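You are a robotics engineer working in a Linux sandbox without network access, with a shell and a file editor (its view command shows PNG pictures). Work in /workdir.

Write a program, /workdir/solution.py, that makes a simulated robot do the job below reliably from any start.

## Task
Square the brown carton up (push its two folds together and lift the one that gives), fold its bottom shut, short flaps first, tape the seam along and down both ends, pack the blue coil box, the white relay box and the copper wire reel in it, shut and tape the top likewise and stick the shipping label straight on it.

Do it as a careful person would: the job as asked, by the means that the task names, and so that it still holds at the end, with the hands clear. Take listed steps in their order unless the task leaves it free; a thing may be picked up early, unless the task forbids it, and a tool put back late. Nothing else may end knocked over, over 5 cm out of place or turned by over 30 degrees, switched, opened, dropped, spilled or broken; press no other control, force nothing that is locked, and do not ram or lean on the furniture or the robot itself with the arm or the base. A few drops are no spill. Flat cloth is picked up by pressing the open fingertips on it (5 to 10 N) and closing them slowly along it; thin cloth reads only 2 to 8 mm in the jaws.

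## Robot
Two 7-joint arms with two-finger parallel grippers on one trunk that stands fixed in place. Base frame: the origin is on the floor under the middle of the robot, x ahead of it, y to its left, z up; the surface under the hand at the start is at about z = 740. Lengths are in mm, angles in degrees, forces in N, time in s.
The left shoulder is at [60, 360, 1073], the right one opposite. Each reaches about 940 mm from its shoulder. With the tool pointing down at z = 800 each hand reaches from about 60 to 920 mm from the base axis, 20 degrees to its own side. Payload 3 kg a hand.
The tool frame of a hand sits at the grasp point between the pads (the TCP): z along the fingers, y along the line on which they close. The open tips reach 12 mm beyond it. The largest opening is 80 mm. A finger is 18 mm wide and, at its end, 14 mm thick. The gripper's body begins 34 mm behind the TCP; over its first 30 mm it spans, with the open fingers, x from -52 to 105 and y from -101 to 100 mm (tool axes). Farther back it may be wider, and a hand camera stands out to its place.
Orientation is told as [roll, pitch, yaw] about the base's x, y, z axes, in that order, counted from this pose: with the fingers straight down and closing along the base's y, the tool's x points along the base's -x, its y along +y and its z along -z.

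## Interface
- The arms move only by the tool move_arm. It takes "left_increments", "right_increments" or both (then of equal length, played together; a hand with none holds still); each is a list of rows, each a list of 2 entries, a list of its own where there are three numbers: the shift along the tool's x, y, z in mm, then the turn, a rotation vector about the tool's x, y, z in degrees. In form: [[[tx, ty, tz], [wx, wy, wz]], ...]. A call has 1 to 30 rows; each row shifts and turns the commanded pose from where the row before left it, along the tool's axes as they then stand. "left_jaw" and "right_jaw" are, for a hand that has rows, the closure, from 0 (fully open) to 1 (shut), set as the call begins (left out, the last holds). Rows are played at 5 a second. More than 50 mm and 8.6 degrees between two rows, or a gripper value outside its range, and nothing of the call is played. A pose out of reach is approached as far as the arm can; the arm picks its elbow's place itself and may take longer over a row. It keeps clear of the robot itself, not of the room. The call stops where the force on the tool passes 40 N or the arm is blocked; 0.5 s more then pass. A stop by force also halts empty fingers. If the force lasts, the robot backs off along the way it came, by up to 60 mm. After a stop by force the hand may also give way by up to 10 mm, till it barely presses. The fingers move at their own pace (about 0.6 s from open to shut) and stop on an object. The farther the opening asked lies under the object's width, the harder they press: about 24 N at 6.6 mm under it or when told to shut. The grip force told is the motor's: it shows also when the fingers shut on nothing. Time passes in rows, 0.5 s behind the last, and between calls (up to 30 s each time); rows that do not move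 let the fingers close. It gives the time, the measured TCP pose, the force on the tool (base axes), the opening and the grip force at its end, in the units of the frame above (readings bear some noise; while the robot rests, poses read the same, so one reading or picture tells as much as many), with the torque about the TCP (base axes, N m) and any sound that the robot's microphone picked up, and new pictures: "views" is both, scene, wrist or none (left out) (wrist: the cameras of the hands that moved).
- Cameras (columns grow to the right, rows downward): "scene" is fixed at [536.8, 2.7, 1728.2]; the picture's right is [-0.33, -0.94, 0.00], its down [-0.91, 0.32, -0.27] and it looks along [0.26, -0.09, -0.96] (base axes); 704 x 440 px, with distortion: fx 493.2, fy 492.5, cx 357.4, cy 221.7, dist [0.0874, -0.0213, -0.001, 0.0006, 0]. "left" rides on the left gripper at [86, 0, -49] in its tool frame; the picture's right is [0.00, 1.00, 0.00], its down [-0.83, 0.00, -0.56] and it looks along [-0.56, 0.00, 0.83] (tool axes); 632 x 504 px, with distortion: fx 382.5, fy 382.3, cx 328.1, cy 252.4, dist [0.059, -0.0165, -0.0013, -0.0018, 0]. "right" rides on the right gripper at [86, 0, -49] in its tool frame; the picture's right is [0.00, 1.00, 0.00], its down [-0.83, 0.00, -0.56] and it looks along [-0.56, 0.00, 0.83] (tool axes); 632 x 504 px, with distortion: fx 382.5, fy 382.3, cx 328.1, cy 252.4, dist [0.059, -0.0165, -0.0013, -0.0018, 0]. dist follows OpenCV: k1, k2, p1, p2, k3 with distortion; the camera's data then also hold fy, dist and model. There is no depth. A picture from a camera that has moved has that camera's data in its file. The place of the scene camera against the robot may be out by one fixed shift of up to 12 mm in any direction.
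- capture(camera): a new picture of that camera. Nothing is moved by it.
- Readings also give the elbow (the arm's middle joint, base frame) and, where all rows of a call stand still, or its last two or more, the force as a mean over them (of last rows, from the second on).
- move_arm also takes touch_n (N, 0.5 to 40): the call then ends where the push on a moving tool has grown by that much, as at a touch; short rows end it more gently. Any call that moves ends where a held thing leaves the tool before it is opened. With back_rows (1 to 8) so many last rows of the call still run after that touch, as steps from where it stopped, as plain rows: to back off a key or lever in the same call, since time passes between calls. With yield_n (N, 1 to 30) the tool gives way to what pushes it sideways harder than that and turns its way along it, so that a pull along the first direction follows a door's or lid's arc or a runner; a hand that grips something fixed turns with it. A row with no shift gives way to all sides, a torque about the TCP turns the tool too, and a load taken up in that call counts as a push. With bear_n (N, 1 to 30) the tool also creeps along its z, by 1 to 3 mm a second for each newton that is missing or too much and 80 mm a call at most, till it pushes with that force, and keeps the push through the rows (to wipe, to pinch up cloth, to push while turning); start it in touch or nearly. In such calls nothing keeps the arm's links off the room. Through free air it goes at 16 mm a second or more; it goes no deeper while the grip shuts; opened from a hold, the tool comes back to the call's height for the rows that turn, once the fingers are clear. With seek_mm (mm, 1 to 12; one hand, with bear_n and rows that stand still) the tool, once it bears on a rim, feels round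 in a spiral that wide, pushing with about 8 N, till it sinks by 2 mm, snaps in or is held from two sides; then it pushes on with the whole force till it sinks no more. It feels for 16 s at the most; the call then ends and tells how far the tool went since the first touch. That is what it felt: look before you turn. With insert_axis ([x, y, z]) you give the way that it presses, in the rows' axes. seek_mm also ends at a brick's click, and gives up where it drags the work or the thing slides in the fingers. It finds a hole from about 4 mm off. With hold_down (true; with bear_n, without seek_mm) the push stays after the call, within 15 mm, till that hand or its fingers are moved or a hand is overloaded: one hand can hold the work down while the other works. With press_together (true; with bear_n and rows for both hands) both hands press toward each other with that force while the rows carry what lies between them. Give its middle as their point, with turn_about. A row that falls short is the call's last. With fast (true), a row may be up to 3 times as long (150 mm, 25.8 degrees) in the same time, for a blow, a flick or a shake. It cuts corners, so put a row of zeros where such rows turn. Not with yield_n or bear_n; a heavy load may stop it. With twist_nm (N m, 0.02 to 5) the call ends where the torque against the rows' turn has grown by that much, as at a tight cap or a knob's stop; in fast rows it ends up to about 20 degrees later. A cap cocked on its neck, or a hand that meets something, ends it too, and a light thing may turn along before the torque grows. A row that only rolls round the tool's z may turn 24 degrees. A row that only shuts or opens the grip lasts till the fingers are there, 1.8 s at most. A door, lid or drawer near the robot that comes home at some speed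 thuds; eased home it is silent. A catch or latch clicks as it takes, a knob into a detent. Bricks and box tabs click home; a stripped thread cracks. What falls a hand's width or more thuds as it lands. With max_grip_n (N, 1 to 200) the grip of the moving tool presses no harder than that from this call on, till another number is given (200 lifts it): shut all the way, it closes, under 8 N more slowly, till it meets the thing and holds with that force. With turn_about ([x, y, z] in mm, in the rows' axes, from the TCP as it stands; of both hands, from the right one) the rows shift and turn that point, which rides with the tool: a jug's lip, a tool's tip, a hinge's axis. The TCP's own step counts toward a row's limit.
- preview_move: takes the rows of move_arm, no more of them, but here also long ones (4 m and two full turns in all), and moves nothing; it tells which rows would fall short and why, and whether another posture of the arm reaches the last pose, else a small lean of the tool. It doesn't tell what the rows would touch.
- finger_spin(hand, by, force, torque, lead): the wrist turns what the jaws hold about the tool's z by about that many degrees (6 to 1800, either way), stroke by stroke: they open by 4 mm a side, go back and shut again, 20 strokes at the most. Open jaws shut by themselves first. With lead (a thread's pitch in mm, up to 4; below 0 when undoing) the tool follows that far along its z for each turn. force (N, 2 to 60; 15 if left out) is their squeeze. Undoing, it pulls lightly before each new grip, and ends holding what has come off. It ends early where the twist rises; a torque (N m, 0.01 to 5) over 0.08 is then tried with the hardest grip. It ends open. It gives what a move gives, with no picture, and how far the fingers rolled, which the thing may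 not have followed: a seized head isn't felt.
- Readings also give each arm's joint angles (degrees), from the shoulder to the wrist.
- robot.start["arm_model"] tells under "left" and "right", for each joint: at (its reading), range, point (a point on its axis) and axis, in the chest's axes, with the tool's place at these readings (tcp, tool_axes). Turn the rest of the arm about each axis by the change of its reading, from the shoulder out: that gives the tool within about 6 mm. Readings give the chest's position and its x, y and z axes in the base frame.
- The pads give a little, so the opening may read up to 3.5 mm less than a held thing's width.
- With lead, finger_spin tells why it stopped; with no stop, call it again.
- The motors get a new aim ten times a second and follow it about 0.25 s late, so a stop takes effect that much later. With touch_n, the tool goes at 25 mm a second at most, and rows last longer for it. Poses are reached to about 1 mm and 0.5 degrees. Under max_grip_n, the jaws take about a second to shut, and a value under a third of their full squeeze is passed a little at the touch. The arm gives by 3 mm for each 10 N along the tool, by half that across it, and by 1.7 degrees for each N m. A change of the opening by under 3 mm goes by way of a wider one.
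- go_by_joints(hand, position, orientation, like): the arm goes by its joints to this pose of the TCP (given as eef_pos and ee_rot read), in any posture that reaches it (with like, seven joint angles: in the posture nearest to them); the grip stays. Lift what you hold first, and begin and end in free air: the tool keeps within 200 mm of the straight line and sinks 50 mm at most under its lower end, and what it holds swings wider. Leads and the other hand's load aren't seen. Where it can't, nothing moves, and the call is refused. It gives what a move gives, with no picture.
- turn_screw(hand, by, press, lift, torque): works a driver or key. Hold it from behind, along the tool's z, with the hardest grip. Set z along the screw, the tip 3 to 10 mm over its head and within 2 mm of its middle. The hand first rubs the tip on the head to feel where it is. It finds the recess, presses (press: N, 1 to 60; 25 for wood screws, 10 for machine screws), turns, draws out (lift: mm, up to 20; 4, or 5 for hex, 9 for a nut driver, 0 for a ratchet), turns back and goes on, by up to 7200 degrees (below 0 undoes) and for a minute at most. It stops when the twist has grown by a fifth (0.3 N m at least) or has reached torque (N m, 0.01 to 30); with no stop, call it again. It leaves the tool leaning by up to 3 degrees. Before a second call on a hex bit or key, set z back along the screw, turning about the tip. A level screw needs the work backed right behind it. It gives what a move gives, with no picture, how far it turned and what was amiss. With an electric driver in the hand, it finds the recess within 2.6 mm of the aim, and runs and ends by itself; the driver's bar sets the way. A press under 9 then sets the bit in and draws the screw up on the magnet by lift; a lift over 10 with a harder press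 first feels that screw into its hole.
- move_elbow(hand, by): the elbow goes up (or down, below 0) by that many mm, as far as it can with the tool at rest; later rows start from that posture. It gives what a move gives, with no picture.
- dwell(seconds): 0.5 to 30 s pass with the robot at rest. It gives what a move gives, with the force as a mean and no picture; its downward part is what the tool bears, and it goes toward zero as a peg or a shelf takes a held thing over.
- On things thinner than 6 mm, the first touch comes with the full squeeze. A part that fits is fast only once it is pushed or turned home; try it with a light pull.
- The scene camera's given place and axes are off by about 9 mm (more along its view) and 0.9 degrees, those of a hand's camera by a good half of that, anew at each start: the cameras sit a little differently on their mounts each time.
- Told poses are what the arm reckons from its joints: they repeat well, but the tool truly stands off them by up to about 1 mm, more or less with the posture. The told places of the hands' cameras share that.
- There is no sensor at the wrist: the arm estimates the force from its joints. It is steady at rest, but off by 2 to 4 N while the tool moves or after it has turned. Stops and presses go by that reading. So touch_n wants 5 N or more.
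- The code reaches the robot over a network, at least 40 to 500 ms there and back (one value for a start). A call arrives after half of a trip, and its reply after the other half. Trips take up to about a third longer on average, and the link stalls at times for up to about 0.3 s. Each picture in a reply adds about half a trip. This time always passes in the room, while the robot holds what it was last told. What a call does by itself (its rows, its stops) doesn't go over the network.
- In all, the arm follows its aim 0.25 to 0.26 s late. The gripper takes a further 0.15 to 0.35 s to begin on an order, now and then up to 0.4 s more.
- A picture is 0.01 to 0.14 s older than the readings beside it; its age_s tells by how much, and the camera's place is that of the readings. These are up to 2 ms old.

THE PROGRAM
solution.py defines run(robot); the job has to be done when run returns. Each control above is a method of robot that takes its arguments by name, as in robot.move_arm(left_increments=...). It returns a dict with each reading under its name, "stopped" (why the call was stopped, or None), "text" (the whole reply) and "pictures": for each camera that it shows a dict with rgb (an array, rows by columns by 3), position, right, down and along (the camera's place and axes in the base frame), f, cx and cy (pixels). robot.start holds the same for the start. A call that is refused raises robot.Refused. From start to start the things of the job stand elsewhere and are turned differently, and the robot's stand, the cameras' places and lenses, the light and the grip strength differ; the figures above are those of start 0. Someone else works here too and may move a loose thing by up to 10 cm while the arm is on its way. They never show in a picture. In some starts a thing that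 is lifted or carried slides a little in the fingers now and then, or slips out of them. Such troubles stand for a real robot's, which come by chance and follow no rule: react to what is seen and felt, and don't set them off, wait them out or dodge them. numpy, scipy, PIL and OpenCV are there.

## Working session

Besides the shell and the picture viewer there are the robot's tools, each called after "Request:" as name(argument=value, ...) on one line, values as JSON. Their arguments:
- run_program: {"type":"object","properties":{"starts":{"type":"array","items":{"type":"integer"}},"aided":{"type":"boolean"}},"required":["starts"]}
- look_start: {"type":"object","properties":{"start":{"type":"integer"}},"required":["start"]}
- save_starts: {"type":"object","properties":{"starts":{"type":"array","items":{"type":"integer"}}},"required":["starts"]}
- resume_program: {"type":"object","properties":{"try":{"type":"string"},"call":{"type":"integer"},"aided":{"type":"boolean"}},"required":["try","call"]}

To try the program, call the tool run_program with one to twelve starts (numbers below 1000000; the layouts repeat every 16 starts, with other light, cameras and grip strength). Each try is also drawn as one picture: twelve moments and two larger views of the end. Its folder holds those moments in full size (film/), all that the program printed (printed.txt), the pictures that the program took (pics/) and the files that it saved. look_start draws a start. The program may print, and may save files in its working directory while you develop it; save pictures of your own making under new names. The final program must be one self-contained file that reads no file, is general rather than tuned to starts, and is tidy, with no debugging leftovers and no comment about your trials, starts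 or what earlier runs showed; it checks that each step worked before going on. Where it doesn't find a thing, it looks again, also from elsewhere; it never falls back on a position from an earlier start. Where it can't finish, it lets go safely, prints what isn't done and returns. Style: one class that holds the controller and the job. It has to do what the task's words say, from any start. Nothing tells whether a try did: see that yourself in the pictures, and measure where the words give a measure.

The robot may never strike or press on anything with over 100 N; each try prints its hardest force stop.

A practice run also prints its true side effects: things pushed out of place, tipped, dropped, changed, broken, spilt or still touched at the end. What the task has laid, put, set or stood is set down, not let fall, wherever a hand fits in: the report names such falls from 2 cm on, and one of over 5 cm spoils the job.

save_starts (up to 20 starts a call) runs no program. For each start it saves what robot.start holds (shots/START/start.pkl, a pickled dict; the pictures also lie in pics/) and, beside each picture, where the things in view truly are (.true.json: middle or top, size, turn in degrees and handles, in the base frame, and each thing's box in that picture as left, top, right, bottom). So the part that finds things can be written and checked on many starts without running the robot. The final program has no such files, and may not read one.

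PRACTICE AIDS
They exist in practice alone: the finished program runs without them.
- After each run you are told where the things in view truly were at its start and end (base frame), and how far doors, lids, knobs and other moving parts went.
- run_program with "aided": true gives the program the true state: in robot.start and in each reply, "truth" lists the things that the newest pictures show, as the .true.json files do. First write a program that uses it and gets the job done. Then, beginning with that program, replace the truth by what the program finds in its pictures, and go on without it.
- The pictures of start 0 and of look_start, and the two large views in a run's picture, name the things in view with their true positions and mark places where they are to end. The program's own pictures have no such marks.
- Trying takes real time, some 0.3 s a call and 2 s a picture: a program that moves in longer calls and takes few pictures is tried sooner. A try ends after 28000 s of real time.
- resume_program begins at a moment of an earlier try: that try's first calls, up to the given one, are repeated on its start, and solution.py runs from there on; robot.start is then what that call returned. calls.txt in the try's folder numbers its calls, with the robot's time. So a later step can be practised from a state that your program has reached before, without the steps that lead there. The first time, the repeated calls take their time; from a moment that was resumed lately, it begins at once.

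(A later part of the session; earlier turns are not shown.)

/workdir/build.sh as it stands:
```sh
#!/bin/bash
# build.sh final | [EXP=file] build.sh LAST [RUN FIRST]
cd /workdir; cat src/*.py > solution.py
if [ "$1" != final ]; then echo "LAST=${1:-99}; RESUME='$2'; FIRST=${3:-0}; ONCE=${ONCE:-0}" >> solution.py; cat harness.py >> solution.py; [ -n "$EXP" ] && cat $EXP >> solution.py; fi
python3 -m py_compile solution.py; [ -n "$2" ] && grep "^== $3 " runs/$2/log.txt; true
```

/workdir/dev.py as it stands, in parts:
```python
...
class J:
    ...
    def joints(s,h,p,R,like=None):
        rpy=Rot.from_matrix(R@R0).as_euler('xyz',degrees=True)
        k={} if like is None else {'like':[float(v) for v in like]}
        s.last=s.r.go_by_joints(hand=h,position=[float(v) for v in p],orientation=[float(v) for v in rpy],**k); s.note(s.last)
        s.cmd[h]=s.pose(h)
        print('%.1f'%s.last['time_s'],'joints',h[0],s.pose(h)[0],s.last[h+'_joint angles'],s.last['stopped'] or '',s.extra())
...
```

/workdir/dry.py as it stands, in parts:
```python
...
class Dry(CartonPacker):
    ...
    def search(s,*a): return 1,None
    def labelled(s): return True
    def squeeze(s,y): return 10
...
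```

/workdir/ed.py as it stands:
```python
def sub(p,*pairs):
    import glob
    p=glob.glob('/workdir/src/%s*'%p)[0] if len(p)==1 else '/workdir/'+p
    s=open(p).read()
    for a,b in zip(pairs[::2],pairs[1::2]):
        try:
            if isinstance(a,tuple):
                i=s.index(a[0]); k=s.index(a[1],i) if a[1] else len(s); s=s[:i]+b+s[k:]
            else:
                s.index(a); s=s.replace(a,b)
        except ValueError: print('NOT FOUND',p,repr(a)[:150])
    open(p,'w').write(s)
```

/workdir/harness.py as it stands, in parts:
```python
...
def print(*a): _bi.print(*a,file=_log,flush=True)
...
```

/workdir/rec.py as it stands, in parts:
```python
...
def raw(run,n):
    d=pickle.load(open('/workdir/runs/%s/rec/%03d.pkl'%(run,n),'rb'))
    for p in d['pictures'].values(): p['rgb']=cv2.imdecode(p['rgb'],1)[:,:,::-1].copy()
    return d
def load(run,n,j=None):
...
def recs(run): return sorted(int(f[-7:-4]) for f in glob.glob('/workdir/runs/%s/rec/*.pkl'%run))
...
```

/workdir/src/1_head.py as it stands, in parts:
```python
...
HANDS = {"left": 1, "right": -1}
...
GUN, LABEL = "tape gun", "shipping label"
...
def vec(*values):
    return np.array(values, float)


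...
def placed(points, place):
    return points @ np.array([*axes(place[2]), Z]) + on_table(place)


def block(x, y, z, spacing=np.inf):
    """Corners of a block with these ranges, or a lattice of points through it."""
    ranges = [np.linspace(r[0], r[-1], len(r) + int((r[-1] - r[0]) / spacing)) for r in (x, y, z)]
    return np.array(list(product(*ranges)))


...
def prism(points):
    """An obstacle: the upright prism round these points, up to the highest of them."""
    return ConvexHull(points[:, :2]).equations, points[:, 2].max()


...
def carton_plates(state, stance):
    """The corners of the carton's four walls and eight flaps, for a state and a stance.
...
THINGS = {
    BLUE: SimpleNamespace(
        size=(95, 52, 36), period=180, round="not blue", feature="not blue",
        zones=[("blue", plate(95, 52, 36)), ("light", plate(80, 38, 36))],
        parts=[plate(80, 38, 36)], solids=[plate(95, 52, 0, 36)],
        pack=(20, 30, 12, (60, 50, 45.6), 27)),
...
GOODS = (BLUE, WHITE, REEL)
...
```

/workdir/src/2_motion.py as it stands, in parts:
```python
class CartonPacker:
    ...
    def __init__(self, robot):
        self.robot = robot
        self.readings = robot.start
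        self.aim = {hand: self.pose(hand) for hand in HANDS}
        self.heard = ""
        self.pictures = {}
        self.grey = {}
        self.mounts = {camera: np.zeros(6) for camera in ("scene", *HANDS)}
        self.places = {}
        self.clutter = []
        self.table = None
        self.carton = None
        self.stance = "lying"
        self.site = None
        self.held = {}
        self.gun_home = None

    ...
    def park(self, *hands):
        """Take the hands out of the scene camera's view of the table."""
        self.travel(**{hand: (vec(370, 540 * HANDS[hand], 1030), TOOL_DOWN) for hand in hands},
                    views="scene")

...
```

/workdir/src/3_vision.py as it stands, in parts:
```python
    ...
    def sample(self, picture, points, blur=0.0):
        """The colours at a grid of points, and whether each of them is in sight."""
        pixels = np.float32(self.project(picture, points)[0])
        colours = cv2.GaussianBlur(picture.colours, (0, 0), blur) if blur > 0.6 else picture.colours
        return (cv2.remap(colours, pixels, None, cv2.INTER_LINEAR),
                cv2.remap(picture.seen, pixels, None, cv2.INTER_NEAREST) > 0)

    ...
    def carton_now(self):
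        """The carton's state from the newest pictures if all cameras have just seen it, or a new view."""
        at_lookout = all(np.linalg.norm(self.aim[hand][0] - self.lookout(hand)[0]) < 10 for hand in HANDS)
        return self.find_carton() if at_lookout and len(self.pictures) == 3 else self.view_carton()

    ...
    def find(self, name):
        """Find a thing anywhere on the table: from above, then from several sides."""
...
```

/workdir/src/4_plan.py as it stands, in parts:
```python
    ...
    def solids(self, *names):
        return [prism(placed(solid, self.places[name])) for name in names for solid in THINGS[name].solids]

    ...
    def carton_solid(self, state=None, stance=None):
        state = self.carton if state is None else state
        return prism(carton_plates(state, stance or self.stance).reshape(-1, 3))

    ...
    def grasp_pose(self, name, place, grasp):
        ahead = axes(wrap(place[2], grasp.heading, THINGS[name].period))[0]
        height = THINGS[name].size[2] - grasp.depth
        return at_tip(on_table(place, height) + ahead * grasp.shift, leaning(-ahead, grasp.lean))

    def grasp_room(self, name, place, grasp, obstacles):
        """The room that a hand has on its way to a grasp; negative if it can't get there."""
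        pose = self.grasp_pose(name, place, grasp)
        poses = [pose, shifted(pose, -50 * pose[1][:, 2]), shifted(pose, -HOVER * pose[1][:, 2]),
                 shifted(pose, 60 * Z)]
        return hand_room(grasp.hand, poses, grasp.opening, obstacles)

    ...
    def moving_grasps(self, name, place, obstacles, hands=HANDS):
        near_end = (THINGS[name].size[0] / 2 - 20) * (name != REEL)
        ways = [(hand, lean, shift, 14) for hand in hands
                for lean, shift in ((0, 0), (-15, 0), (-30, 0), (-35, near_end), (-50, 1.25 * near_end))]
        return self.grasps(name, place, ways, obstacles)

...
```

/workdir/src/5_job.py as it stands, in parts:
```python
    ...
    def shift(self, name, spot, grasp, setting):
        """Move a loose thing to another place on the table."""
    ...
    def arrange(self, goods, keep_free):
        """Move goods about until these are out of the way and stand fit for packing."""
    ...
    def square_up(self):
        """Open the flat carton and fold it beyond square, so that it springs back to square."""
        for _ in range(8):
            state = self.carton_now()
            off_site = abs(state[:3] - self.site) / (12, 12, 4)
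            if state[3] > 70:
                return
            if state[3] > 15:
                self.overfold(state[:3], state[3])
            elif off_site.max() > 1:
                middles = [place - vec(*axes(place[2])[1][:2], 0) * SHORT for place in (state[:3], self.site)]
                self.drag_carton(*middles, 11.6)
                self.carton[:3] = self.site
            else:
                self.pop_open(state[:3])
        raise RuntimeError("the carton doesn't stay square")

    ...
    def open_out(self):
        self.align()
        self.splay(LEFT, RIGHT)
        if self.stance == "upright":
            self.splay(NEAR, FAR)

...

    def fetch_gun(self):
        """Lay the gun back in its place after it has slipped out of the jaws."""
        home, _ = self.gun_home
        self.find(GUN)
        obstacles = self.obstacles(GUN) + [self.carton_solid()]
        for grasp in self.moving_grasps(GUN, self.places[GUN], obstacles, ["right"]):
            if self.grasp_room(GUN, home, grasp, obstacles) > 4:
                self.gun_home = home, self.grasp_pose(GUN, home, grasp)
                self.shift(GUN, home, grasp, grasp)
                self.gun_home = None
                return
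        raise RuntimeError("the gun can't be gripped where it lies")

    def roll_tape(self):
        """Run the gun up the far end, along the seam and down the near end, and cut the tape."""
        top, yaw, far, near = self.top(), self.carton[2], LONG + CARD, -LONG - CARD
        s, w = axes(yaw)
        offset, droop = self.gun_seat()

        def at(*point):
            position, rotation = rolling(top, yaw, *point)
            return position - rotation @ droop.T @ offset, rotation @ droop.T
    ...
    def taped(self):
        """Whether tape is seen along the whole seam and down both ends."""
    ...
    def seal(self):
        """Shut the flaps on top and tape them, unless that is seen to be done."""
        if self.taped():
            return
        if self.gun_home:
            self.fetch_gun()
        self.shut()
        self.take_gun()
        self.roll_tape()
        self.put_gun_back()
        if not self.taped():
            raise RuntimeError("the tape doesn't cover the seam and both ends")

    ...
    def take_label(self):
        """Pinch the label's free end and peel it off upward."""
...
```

```bash
cd /workdir && cat > /tmp/e.py <<'E'
from ed import sub
sub('2','''        self.stance = "lying"
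''','''        self.stance = "lying"
        self.before_turn = None
''')
sub('5',('    def fetch_gun(self):','    def roll_tape'),'''    def fetch_gun(self):
        """Lay the gun back in its place after it has slipped out of the jaws."""
        home, self.gun_home = self.gun_home[0], None
        self.find(GUN)
        obstacles = self.obstacles(GUN) + [self.carton_solid()]
        grasp = next((grasp for grasp in self.moving_grasps(GUN, self.places[GUN], obstacles, ["right"])
                      if self.grasp_room(GUN, home, grasp, obstacles) > 4), None)
        if grasp is None:
            raise RuntimeError("the gun can't be gripped where it lies")
        self.gun_home = home, self.grasp_pose(GUN, home, grasp)
        self.shift(GUN, home, grasp, grasp)
        self.gun_home = None

''',
'''        if self.taped():
            return
        if self.gun_home:
            self.fetch_gun()
''','''        if self.gun_home:
            self.fetch_gun()
        if self.taped():
            return
''',
'''            if state[3] > 70:
                return''','''            if state[3] > 70 or self.stance != "lying":
                return''')
E
./py /tmp/e.py; grep -n "FAILED" -B14 runs/059_start1/log.txt | cut -c1-220 | tail -60
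```

```text
300-      carton upright srl [ 671 -133  -33   93  -56  -55  -56  -55] sc0.85 sh0.97 err [ 0.2 -1.7  0.5  0.1] bbf=90 btf=-55 fbf=90 ftf=-55 lbf=89 ltf=-56 lw=87 rbf=89 rtf=-56
301-      carton upright srl [ 671 -133  -33   93  -56  -55  -56  -55] sc0.86 sh0.97 err [ 0.2 -1.7  0.5  0.1] bbf=90 btf=-55 fbf=90 ftf=-55 lbf=89 ltf=-56 lw=87 rbf=89 rtf=-56
302-      carton upright srl [ 671 -133  -33   93  -56  -55  -56  -55] sc0.86 sh0.97 err [ 0.2 -1.7  0.5  0.1] bbf=90 btf=-55 fbf=90 ftf=-55 lbf=89 ltf=-56 lw=87 rbf=89 rtf=-56
303-230 637.0 pack>park r[ 370 -540 1030] e0.6 F[0 0 0] w56.2  PIC
304-231 641.2 pack>pick l[637 177 872] e1.3 F[6 3 2] w71.8  PIC
305-      spot copper wire reel ['left'] [705.  194.9   0. ] sc0.92 sh0.94 err [ 0.  -0.1  0. ] 
306-232 642.8 pack>pick l[675 187 812] e0.3 F[5 4 1] w71.8  PIC
307-      spot copper wire reel ['left'] [705.2 194.5  -0. ] sc0.84 sh0.95 err [ 0.2 -0.5 -0. ] 
308-233 645.6 pack>pick l[698 192 774] e0.9 F[0 2 2] w71.8  
309-      !atgrip
310-      spot copper wire reel ['left'] None err None [705. 195. 145.]
311-235 648.0 pack>pick>grip>grip l[698 192 774] e1.0 F[1 0 1] w49.5  
312-236 649.9 pack>rise l[698 193 940] e0.8 F[ 1  2 -3] w49.5  
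313-237 652.9 pack l[684  84 941] e273.2 F[ 0  0 -2] w0.0 thud  STOP stopped in row 11 (left hand): the held thing left the tool; the commanded pose is now the measured 
314:FAILED pack the copper wire reel stopped in row 11 (left hand): the held thing left the tool; the commanded pose is now the measured one
315-241 656.6 let_go>grip>grip l[684  86 941] e1.6 F[0 0 0] w40.2  
316-242 657.9 let_go>rise l[ 683   86 1000] e1.4 F[-1  0  0] w40.2  
317-243 658.8 let_go>rise r[ 370 -540 1051] e0.8 F[0 0 0] w56.2  
318-244 661.7 pack>open_out>align>view_carton l[ 607   83 1101] e2.1 F[-2  1  0] w40.2 r[ 607 -320 1100] e1.1 F[2 0 1] w56.2  PIC
319-      carton upright srl [ 671 -134  -33   93  -57  -55  -56  -55] sc0.86 sh0.97 err [ 0.1 -1.8  0.5 -0. ] btf=-55 fbf=90 ftf=-55 lbf=89 ltf=-56 lw=87 rbf=89 rtf=-56
320-      carton upright srl [ 671 -134  -33   93  -57  -55  -56  -55] sc0.86 sh0.97 err [ 0.1 -1.8  0.5 -0. ] btf=-55 fbf=90 ftf=-55 lbf=89 ltf=-56 lw=87 rbf=89 rtf=-56
321-      carton upright srl [ 671 -134  -33   93  -57  -55  -56  -55] sc0.86 sh0.97 err [ 0.1 -1.8  0.5 -0. ] btf=-55 fbf=90 ftf=-55 lbf=89 ltf=-56 lw=87 rbf=89 rtf=-56
322-245 666.0 pack>park r[ 370 -539 1030] e0.7 F[1 0 1] w56.2  PIC
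323-246 670.3 pack>pick l[638 178 870] e1.4 F[1 1 0] w72.2  PIC
324-      spot copper wire reel ['left'] None err None [692. 116. 177.]
325-247 672.0 pack>pick>look_again>rise l[638 178 999] e2.2 F[2 2 0] w72.2  
326-248 677.2 pack>pick>look_again>find>park l[ 369  541 1029] e2.0 F[-2 -3  0] w72.2 r[ 370 -539 1030] e0.9 F[2 0 0] w56.2  PIC
327-      spot copper wire reel ['scene'] [692.2 114.1   0. ] sc0.82 sh0.83 err [ 0.2 -1.9  0. ] 
328:FAILED pack the copper wire reel the copper wire reel isn't where it was
--
439-      !inhand shipping label [-0.2 -4.7 46. ] 
440-336 912.8 stick_label l[688 -93 928] e1.8 F[ 0  2 -1] w0.4  
441-337 915.8 stick_label l[662 -74 868] e1.9 F[1 2 2] w0.4  PIC
442-      !inhand shipping label [ 0.3 21.8 37.6] 
443-338 919.7 stick_label r[ 766 -146  879] e0.3 F[2 4 0] w16.0  
444-339 922.5 stick_label r[ 723 -116  859] e3.9 F[1 3 6] w16.0  
445-340 924.2 stick_label l[662 -74 874] e2.0 F[1 1 0] w14.4  
446-341 926.6 stick_label l[630 -52 874] e1.8 F[-1  2  0] w14.4  
447-342 928.3 stick_label l[687  66 958] e1.9 F[1 2 1] w14.4  
448-343 930.7 stick_label r[ 699 -100  859] e3.9 F[0 4 6] w16.0  
449-344 933.0 stick_label r[678 -86 859] e4.0 F[1 2 6] w16.0  
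450-345 935.4 stick_label r[658 -72 859] e4.0 F[0 2 9] w16.0  
451-346 936.9 stick_label r[658 -72 969] e0.4 F[ 3  4 -2] w16.0  
452-347 939.5 stick_label>labelled>view_carton l[ 662   73 1000] e115.4 F[1 1 1] w14.4 LIM6=-32 r[ 638 -172 1023] e171.4 F[2 3 0] w16.0  PIC
453:FAILED stick the label on left hand out of reach, approached as far as the arm can
454-351 942.9 let_go>rise l[ 661   72 1009] e11.5 F[-1  2  1] w14.4 LIM6=-33  
455-Taking the left hand away: left hand out of reach, approached as far as the arm can
456-352 943.9 let_go>rise r[ 638 -172 1042] e0.8 F[ 3  4 -1] w16.0  
457-353 945.0 stick_label>take_label>view_carton l[ 659   72 1010] e105.3 F[0 2 0] w14.4 LIM6=-32 r[ 633 -196 1052] e136.3 F[ 2  2 -1] w16.0  PIC
458:FAILED stick the label on left hand out of reach, approached as far as the arm can
459-357 947.7 let_go>rise l[ 658   73 1019] e11.0 F[1 3 1] w14.4 LIM6=-32  
460-Taking the left hand away: left hand out of reach, approached as far as the arm can
461-358 948.8 let_go>rise r[ 632 -196 1072] e0.6 F[2 3 0] w16.0  
462-359 949.9 stick_label>take_label>view_carton l[ 655   74 1019] e95.3 F[-1  0  1] w14.4 LIM6=-33 r[ 628 -218 1077] e108.1 F[2 3 0] w16.0  PIC
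463:FAILED stick the label on left hand out of reach, approached as far as the arm can
464-363 952.7 let_go>rise l[ 654   74 1027] e12.1 F[2 2 0] w14.4 LIM6=-33  
465-Taking the left hand away: left hand out of reach, approached as far as the arm can
466-364 953.6 let_go>rise r[ 628 -217 1097] e0.5 F[ 1  3 -1] w16.0  
467-365 955.3 stick_label>take_label>view_carton l[ 653   74 1028] e86.2 F[2 2 0] w14.4 LIM6=-32 r[ 625 -234 1098] e88.4 F[ 3  5 -2] w16.0  PIC
468:FAILED stick the label on left hand out of reach, approached as far as the arm can
```

```bash
cd /workdir && grep -H "left the tool" runs/*/log.txt | grep -v FAILED | grep -v Trying | cut -c1-210; grep -c "" /dev/null; for f in runs/05[4-9]_start*/log.txt; do grep -H -B3 "STOP.*left the tool" $f | cut -c1-170; done
```

```text
runs/008_start11/log.txt:12.7  r at [ 763.2 -472.2  918.9] err [   8.9 -287.   -85. ] 108.6 F [-0.4  0.9 -0.9] w 0.0 stopped in row 1 (right hand): the held thing left the tool; the commanded pose is now the me
runs/009_start11/log.txt:20.9  r at [ 734.9 -559.1  799.8] err [   0.    -0.7 -119.2] 0.6 F [-1.4  0.5  0.2] w 0.0 stopped in row 1 (right hand): the held thing left the tool; the commanded pose is now the meas
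runs/051_start4/log.txt: 21  81.1 make_room>arrange>shift_good>set_down>rise r[ 739 -107  871] e1.0 F[-1  0  1] w0.0 T-0.08 el1215   STOP stopped in row 3 (right hand): the held thing left the tool; the command
runs/058_start2/log.txt: 11  50.9 make_room>arrange>shift_good>set_down l[675  59 874] e227.5 F[ 0 -1  1] w0.0   STOP stopped in row 3 (left hand): the held thing left the tool; the commanded pose is now the me
runs/058_start2/log.txt:206 569.6 pack>rise l[777 144 941] e0.6 F[1 1 1] w0.0 thud  STOP stopped in row 5 (left hand): the held thing left the tool; the commanded pose is now the measured o
runs/059_start1/log.txt:202 572.2 pack>rise l[672 274 942] e0.6 F[ 1 -1 -1] w0.0   STOP stopped in row 5 (left hand): the held thing left the tool; the commanded pose is now the measured o
runs/059_start1/log.txt:237 652.9 pack l[684  84 941] e273.2 F[ 0  0 -2] w0.0 thud  STOP stopped in row 11 (left hand): the held thing left the tool; the commanded pose is now the measured 
runs/059_start11/log.txt:240 621.2 pack>rise l[676 349 941] e0.9 F[-1 -2 -2] w0.0   STOP stopped in row 5 (left hand): the held thing left the tool; the commanded pose is now the measured o
runs/059_start12/log.txt:125 346.8 seal>put_gun_back r[ 783 -446 1037] e58.2 F[-1  1 -3] w0.0 thud  STOP stopped in row 30 (right hand): the held thing left the tool; the commanded pose is now the measured
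0
runs/058_start2/log.txt-  8  46.7 make_room>arrange>shift_good>pick l[679  28 774] e1.1 F[ 0  1 -2] w73.9  
runs/058_start2/log.txt-  9  48.5 make_room>arrange>shift_good>pick>grip l[679  28 774] e1.2 F[-1 -1 -1] w50.5  
runs/058_start2/log.txt- 10  49.8 make_room>arrange>shift_good>set_down>rise l[679  28 874] e0.7 F[-3  0 -3] w42.9  
runs/058_start2/log.txt: 11  50.9 make_room>arrange>shift_good>set_down l[675  59 874] e227.5 F[ 0 -1  1] w0.0   STOP stopped in row 3 (left hand): the held thing left th
--
runs/058_start2/log.txt-      spot copper wire reel ['left'] [775.3 138.3  -0. ] sc0.91 sh0.95 err [-0.7 -1.7 -0. ] 
runs/058_start2/log.txt-204 565.1 pack>pick l[776 145 775] e0.9 F[ 0 -1  1] w71.6  
runs/058_start2/log.txt-205 567.0 pack>pick>grip l[776 145 775] e1.0 F[ 0 -2  0] w49.6  
runs/058_start2/log.txt:206 569.6 pack>rise l[777 144 941] e0.6 F[1 1 1] w0.0 thud  STOP stopped in row 5 (left hand): the held thing left the tool; the commanded pose is
runs/059_start1/log.txt-      !atgrip
runs/059_start1/log.txt-      spot white relay box ['left'] None err None [662. 270.  31.]
runs/059_start1/log.txt-201 570.0 pack>pick>grip>grip l[672 274 774] e0.6 F[-1  0  0] w44.9  
runs/059_start1/log.txt:202 572.2 pack>rise l[672 274 942] e0.6 F[ 1 -1 -1] w0.0   STOP stopped in row 5 (left hand): the held thing left the tool; the commanded pose is 
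--
runs/059_start1/log.txt-      spot copper wire reel ['left'] None err None [705. 195. 145.]
runs/059_start1/log.txt-235 648.0 pack>pick>grip>grip l[698 192 774] e1.0 F[1 0 1] w49.5  
runs/059_start1/log.txt-236 649.9 pack>rise l[698 193 940] e0.8 F[ 1  2 -3] w49.5  
runs/059_start1/log.txt:237 652.9 pack l[684  84 941] e273.2 F[ 0  0 -2] w0.0 thud  STOP stopped in row 11 (left hand): the held thing left the tool; the commanded pose i
runs/059_start11/log.txt-      !atgrip
runs/059_start11/log.txt-      spot copper wire reel ['left'] [673.3 356.    0. ] sc0.77 sh0.88 err [-0.7  0.   0. ] 
runs/059_start11/log.txt-239 619.0 pack>pick>grip>grip l[676 348 774] e1.1 F[-1 -1  0] w49.6  
runs/059_start11/log.txt:240 621.2 pack>rise l[676 349 941] e0.9 F[-1 -2 -2] w0.0   STOP stopped in row 5 (left hand): the held thing left the tool; the commanded pose is
runs/059_start12/log.txt-122 334.7 seal>roll_tape>roll r[ 512  -26 1030] e4.1 F[-8  4 -7] w22.2 T0.81 el1389 snap 
runs/059_start12/log.txt-123 337.5 seal>roll_tape r[ 445  -46 1139] e3.1 F[-1  1 -8] w21.8 T0.07 el1381  
runs/059_start12/log.txt-124 340.0 seal>roll_tape l[ 607   81 1101] e0.5 F[-3  4  4] w39.8  
runs/059_start12/log.txt:125 346.8 seal>put_gun_back r[ 783 -446 1037] e58.2 F[-1  1 -3] w0.0 thud  STOP stopped in row 30 (right hand): the held thing left the tool; the
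```

```bash
cd /workdir && cat > /tmp/e.py <<'E'
from ed import sub
sub('2','if abs(joints[2]) < 25 and abs(joints[4]) < 60:','if abs(joints[2]) < 25 and abs(joints[4]) < 60 and joints[5] > 15:')
sub('3','''            score, place = self.search(zones, thing.round, vec(760, -120), (220, 660), yaws, pictures, 3.0,
                                       self.solids(*(other for other in self.places if other != name)))
''','''            taken = self.solids(*(other for other in self.places if other != name))
            if self.stance == "upright":
                taken.append(prism(carton_plates(self.carton, self.stance)[:4].reshape(-1, 3)))
            score, place = self.search(zones, thing.round, vec(760, -120), (220, 660), yaws, pictures, 3.0, taken)
''',
'''    def find(self, name):''','''    def packed(self, name):
        """Whether a good is seen from above anywhere in the open carton."""
        def zones(place):
            return [(tone, [placed(area + 5 * Z, place)]) for tone, area in THINGS[name].zones]

        score, _ = self.search(zones, "any", self.carton[:2], 90, np.arange(0, THINGS[name].period, 10),
                               [self.pictures["scene"]], 3.0)
        return score > 0.3

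    def find(self, name):''')
E
./py /tmp/e.py; cat > /tmp/a.py <<'E'
from rec import *
class J(CartonPacker):
    def search(s,*a):
        r=super().search(*a); s.last=r[0]; return r
for st in (0,1,5,7,11,14,15):
    run='059_start%d'%st; seen=set(); o=''
    for n in recs(run):
        d=raw(run,n); s=d['state']
        k=sum(g not in s['places'] for g in GOODS)
        if s['stance']=='upright' and 'scene' in d['pictures'] and s['carton'][4:].max()<-40 and k not in seen and (d['readings']['right_eef_pos'][1]<-500 and d['readings']['left_eef_pos'][2]>1050 or k==3 and d['readings']['left_eef_pos'][2]>1050):
            seen.add(k); j=load(run,n); j.__class__=J; o+=' | %d:'%k
            for g in GOODS: j.packed(g); o+=' %.2f'%j.last
    print(st,o)
E
./py /tmp/a.py
```

```text
0  | 0: 0.00 0.00 0.02 | 1: 0.57 0.35 0.18 | 2: 0.56 0.36 0.24 | 3: 0.58 0.36 0.93
1  | 0: 0.00 0.00 0.02 | 1: 0.56 0.33 0.18 | 2: 0.55 0.38 0.23 | 3: 0.62 0.38 0.90
5  | 0: 0.00 0.00 0.02 | 1: 0.50 0.37 0.20 | 2: 0.49 0.38 0.25 | 3: 0.54 0.39 0.94
7  | 0: 0.00 0.00 0.02 | 1: 0.49 0.27 0.22 | 2: 0.50 0.30 0.25 | 3: 0.49 0.33 0.91
11  | 0: 0.00 0.00 0.00 | 1: 0.00 0.00 0.00 | 2: 0.00 0.00 0.00 | 3: 0.00 0.00 0.00
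14  | 0: 0.00 0.00 0.02 | 1: 0.57 0.23 0.23 | 2: 0.57 0.28 0.29 | 3: 0.58 0.29 0.93
15  | 0: 0.00 0.00 0.03 | 1: 0.54 0.40 0.22 | 2: 0.52 0.45 0.25 | 3: 0.54 0.45 0.90
```

```bash
cd /workdir && cat > /tmp/a.py <<'E'
from rec import *
for st in (0,1,3,4,5,7,11,14,15):
    run='059_start%d'%st; o=''
    for n in recs(run):
        d=raw(run,n); s=d['state']
        k=sum(g not in s['places'] for g in GOODS)
        if s['stance']=='upright' and len(d['pictures'])==3 and s['carton'][4:].max()<-40 and d['readings']['left_eef_pos'][2]>1050:
            j=load(run,n)
            grid = placed(block((-104,104),(-68,68),(35,),4), j.carton)
            r=[]
            for c in('scene','left','right'):
                colours, seen = j.sample(j.pictures[c], grid[None]); r.append(((seen & (colours[...,0] < 0.2)).sum()*16,seen.mean().round(1)))
            o+=' | %d:%d(%.1f) %d %d'%(k,*r[0],r[1][0],r[2][0])
    print(st,o)
E
./py /tmp/a.py
```

```text
0  | 0:0(1.0) 0 0 | 1:6832(1.0) 6512 6016 | 2:10400(1.0) 8720 10112 | 3:11776(1.0) 10752 10304
1  | 0:0(1.0) 0 0 | 1:7008(1.0) 6496 6160 | 1:6512(1.0) 6368 5488 | 1:6480(1.0) 6416 5520 | 2:10832(1.0) 8880 10320 | 2:10128(1.0) 8880 9424 | 2:10048(1.0) 8880 9312 | 3:12048(1.0) 10448 10560
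3  | 0:0(1.0) 0 0 | 1:6720(1.0) 6064 5440 | 1:6352(1.0) 6256 5392 | 1:6416(1.0) 6240 5264 | 1:6416(1.0) 6256 5312
4  | 0:4672(1.0) 0 0 | 1:11056(1.0) 5856 5872 | 1:11344(1.0) 5856 5680 | 1:11152(1.0) 5968 5696 | 1:11152(1.0) 6032 5536
5  | 0:0(1.0) 0 0 | 1:6752(1.0) 6608 5824 | 2:10592(1.0) 8448 9776 | 3:12064(1.0) 10736 10064
7  | 0:0(1.0) 0 0 | 1:6368(1.0) 6160 6032 | 1:6048(1.0) 6208 5584 | 1:6096(1.0) 6224 5600 | 1:6080(1.0) 6416 5584 | 2:9936(1.0) 8560 9888 | 3:11696(1.0) 10736 10096
11  | 0:0(0.0) 0 0 | 0:0(0.0) 0 0 | 0:0(0.0) 0 0 | 1:0(0.0) 6384 5984 | 2:0(0.0) 8832 9568 | 2:0(0.0) 8736 8880 | 3:0(0.0) 10656 9936
14  | 0:0(1.0) 0 0 | 1:6768(1.0) 6416 5808 | 2:10368(1.0) 9216 9536 | 3:12048(1.0) 11216 10368
15  | 0:0(1.0) 0 0 | 1:6672(1.0) 5920 5968 | 2:10272(1.0) 8432 9776 | 3:11472(1.0) 10096 10144
```

```bash
cd /workdir && cat > /tmp/e.py <<'E'
from ed import sub
sub('2','''        self.held = {}
        self.gun_home''','''        self.held = {}
        self.filled = {}
        self.gun_home''')
sub('3',('    def packed(self, name):','    def find(self, name):'),'''    def contents(self):
        """How many square mm of the open carton's floor the hands' cameras see covered."""
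        grid = placed(block((-104, 104), (-68, 68), (35,), 4), self.carton_now())
        samples = [self.sample(self.pictures[hand], grid[None]) for hand in HANDS]
        return 16 * np.mean([(seen & (colours[..., 0] < 0.2)).sum() for colours, seen in samples])

''')
sub('5',('''        self.open_out()
        self.park("right")''','''        self.arrange([name]'''),'''        thing = THINGS[name]
        self.open_out()
        contents = self.contents()
        fallen_in = contents > self.filled.setdefault(name, contents) + 400
        self.park("right")
        if name not in self.places:
            try:
                self.find(name)
            except RuntimeError:
                if fallen_in:
                    return
                raise
''',
'''grasp.opening, thing.size[1])
        lean, shift''','''grasp.opening, thing.size[1])
        del self.places[name]
        lean, shift''',
'del self.held["left"], self.places[name]','del self.held["left"]',
'''        if "left" not in self.held:
            self.take_label()
''','''        if "left" not in self.held:
            if self.labelled():
                return
            self.take_label()
''')
E
./py /tmp/e.py; sed -i 's/    def labelled(s): return True/    def labelled(s): s.lb=not getattr(s,"lb",True); return s.lb\n    def contents(s): return 0/' dry.py; ./py dry.py 3 6 12 2>&1 | tail -32; ONCE=4 ./build.sh 10
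```

```text
splay:1486 l reach all 10
fold_short_flaps:1511 r reach all 10
fold_right_flap:1529 hands all 4
shut:1555 hands all 6
shut:1562 hands all -3
shut:1564 hands all 3
roll_tape:1643 hands all 0
roll_tape:1646 hands all -4
take_label:1750 l feeder all 2
stick_label:1774 hands all 0
stick_label:1775 hands all 7
stick_label:1777 hands all 11
stick_label:1781 hands all 4
drag:1262 l feeder 6:3
drag:1262 l goods 6:-4 12:-4
drag:1263 l feeder 6:3
drag:1263 l goods 6:-4 12:-4
drag:1264 l feeder 6:12
drag:1264 l goods 6:4 12:4
pop_open:1349 r gun 6:11
tumble:1396 l feeder 6:8
tumble:1398 l feeder 6:8
tumble:1399 l feeder 6:8
tumble:1402 l reach 6:8
tumble:1402 l feeder 6:11
tumble:1403 l reach 6:7
tumble:1403 l feeder 6:6
tumble:1407 l reach 6:9
tumble:1407 l feeder 6:6
roll_tape:1649 l feeder 6:9
pack:1714 l reach 6:1
pick:1223 l feeder 12:10
```

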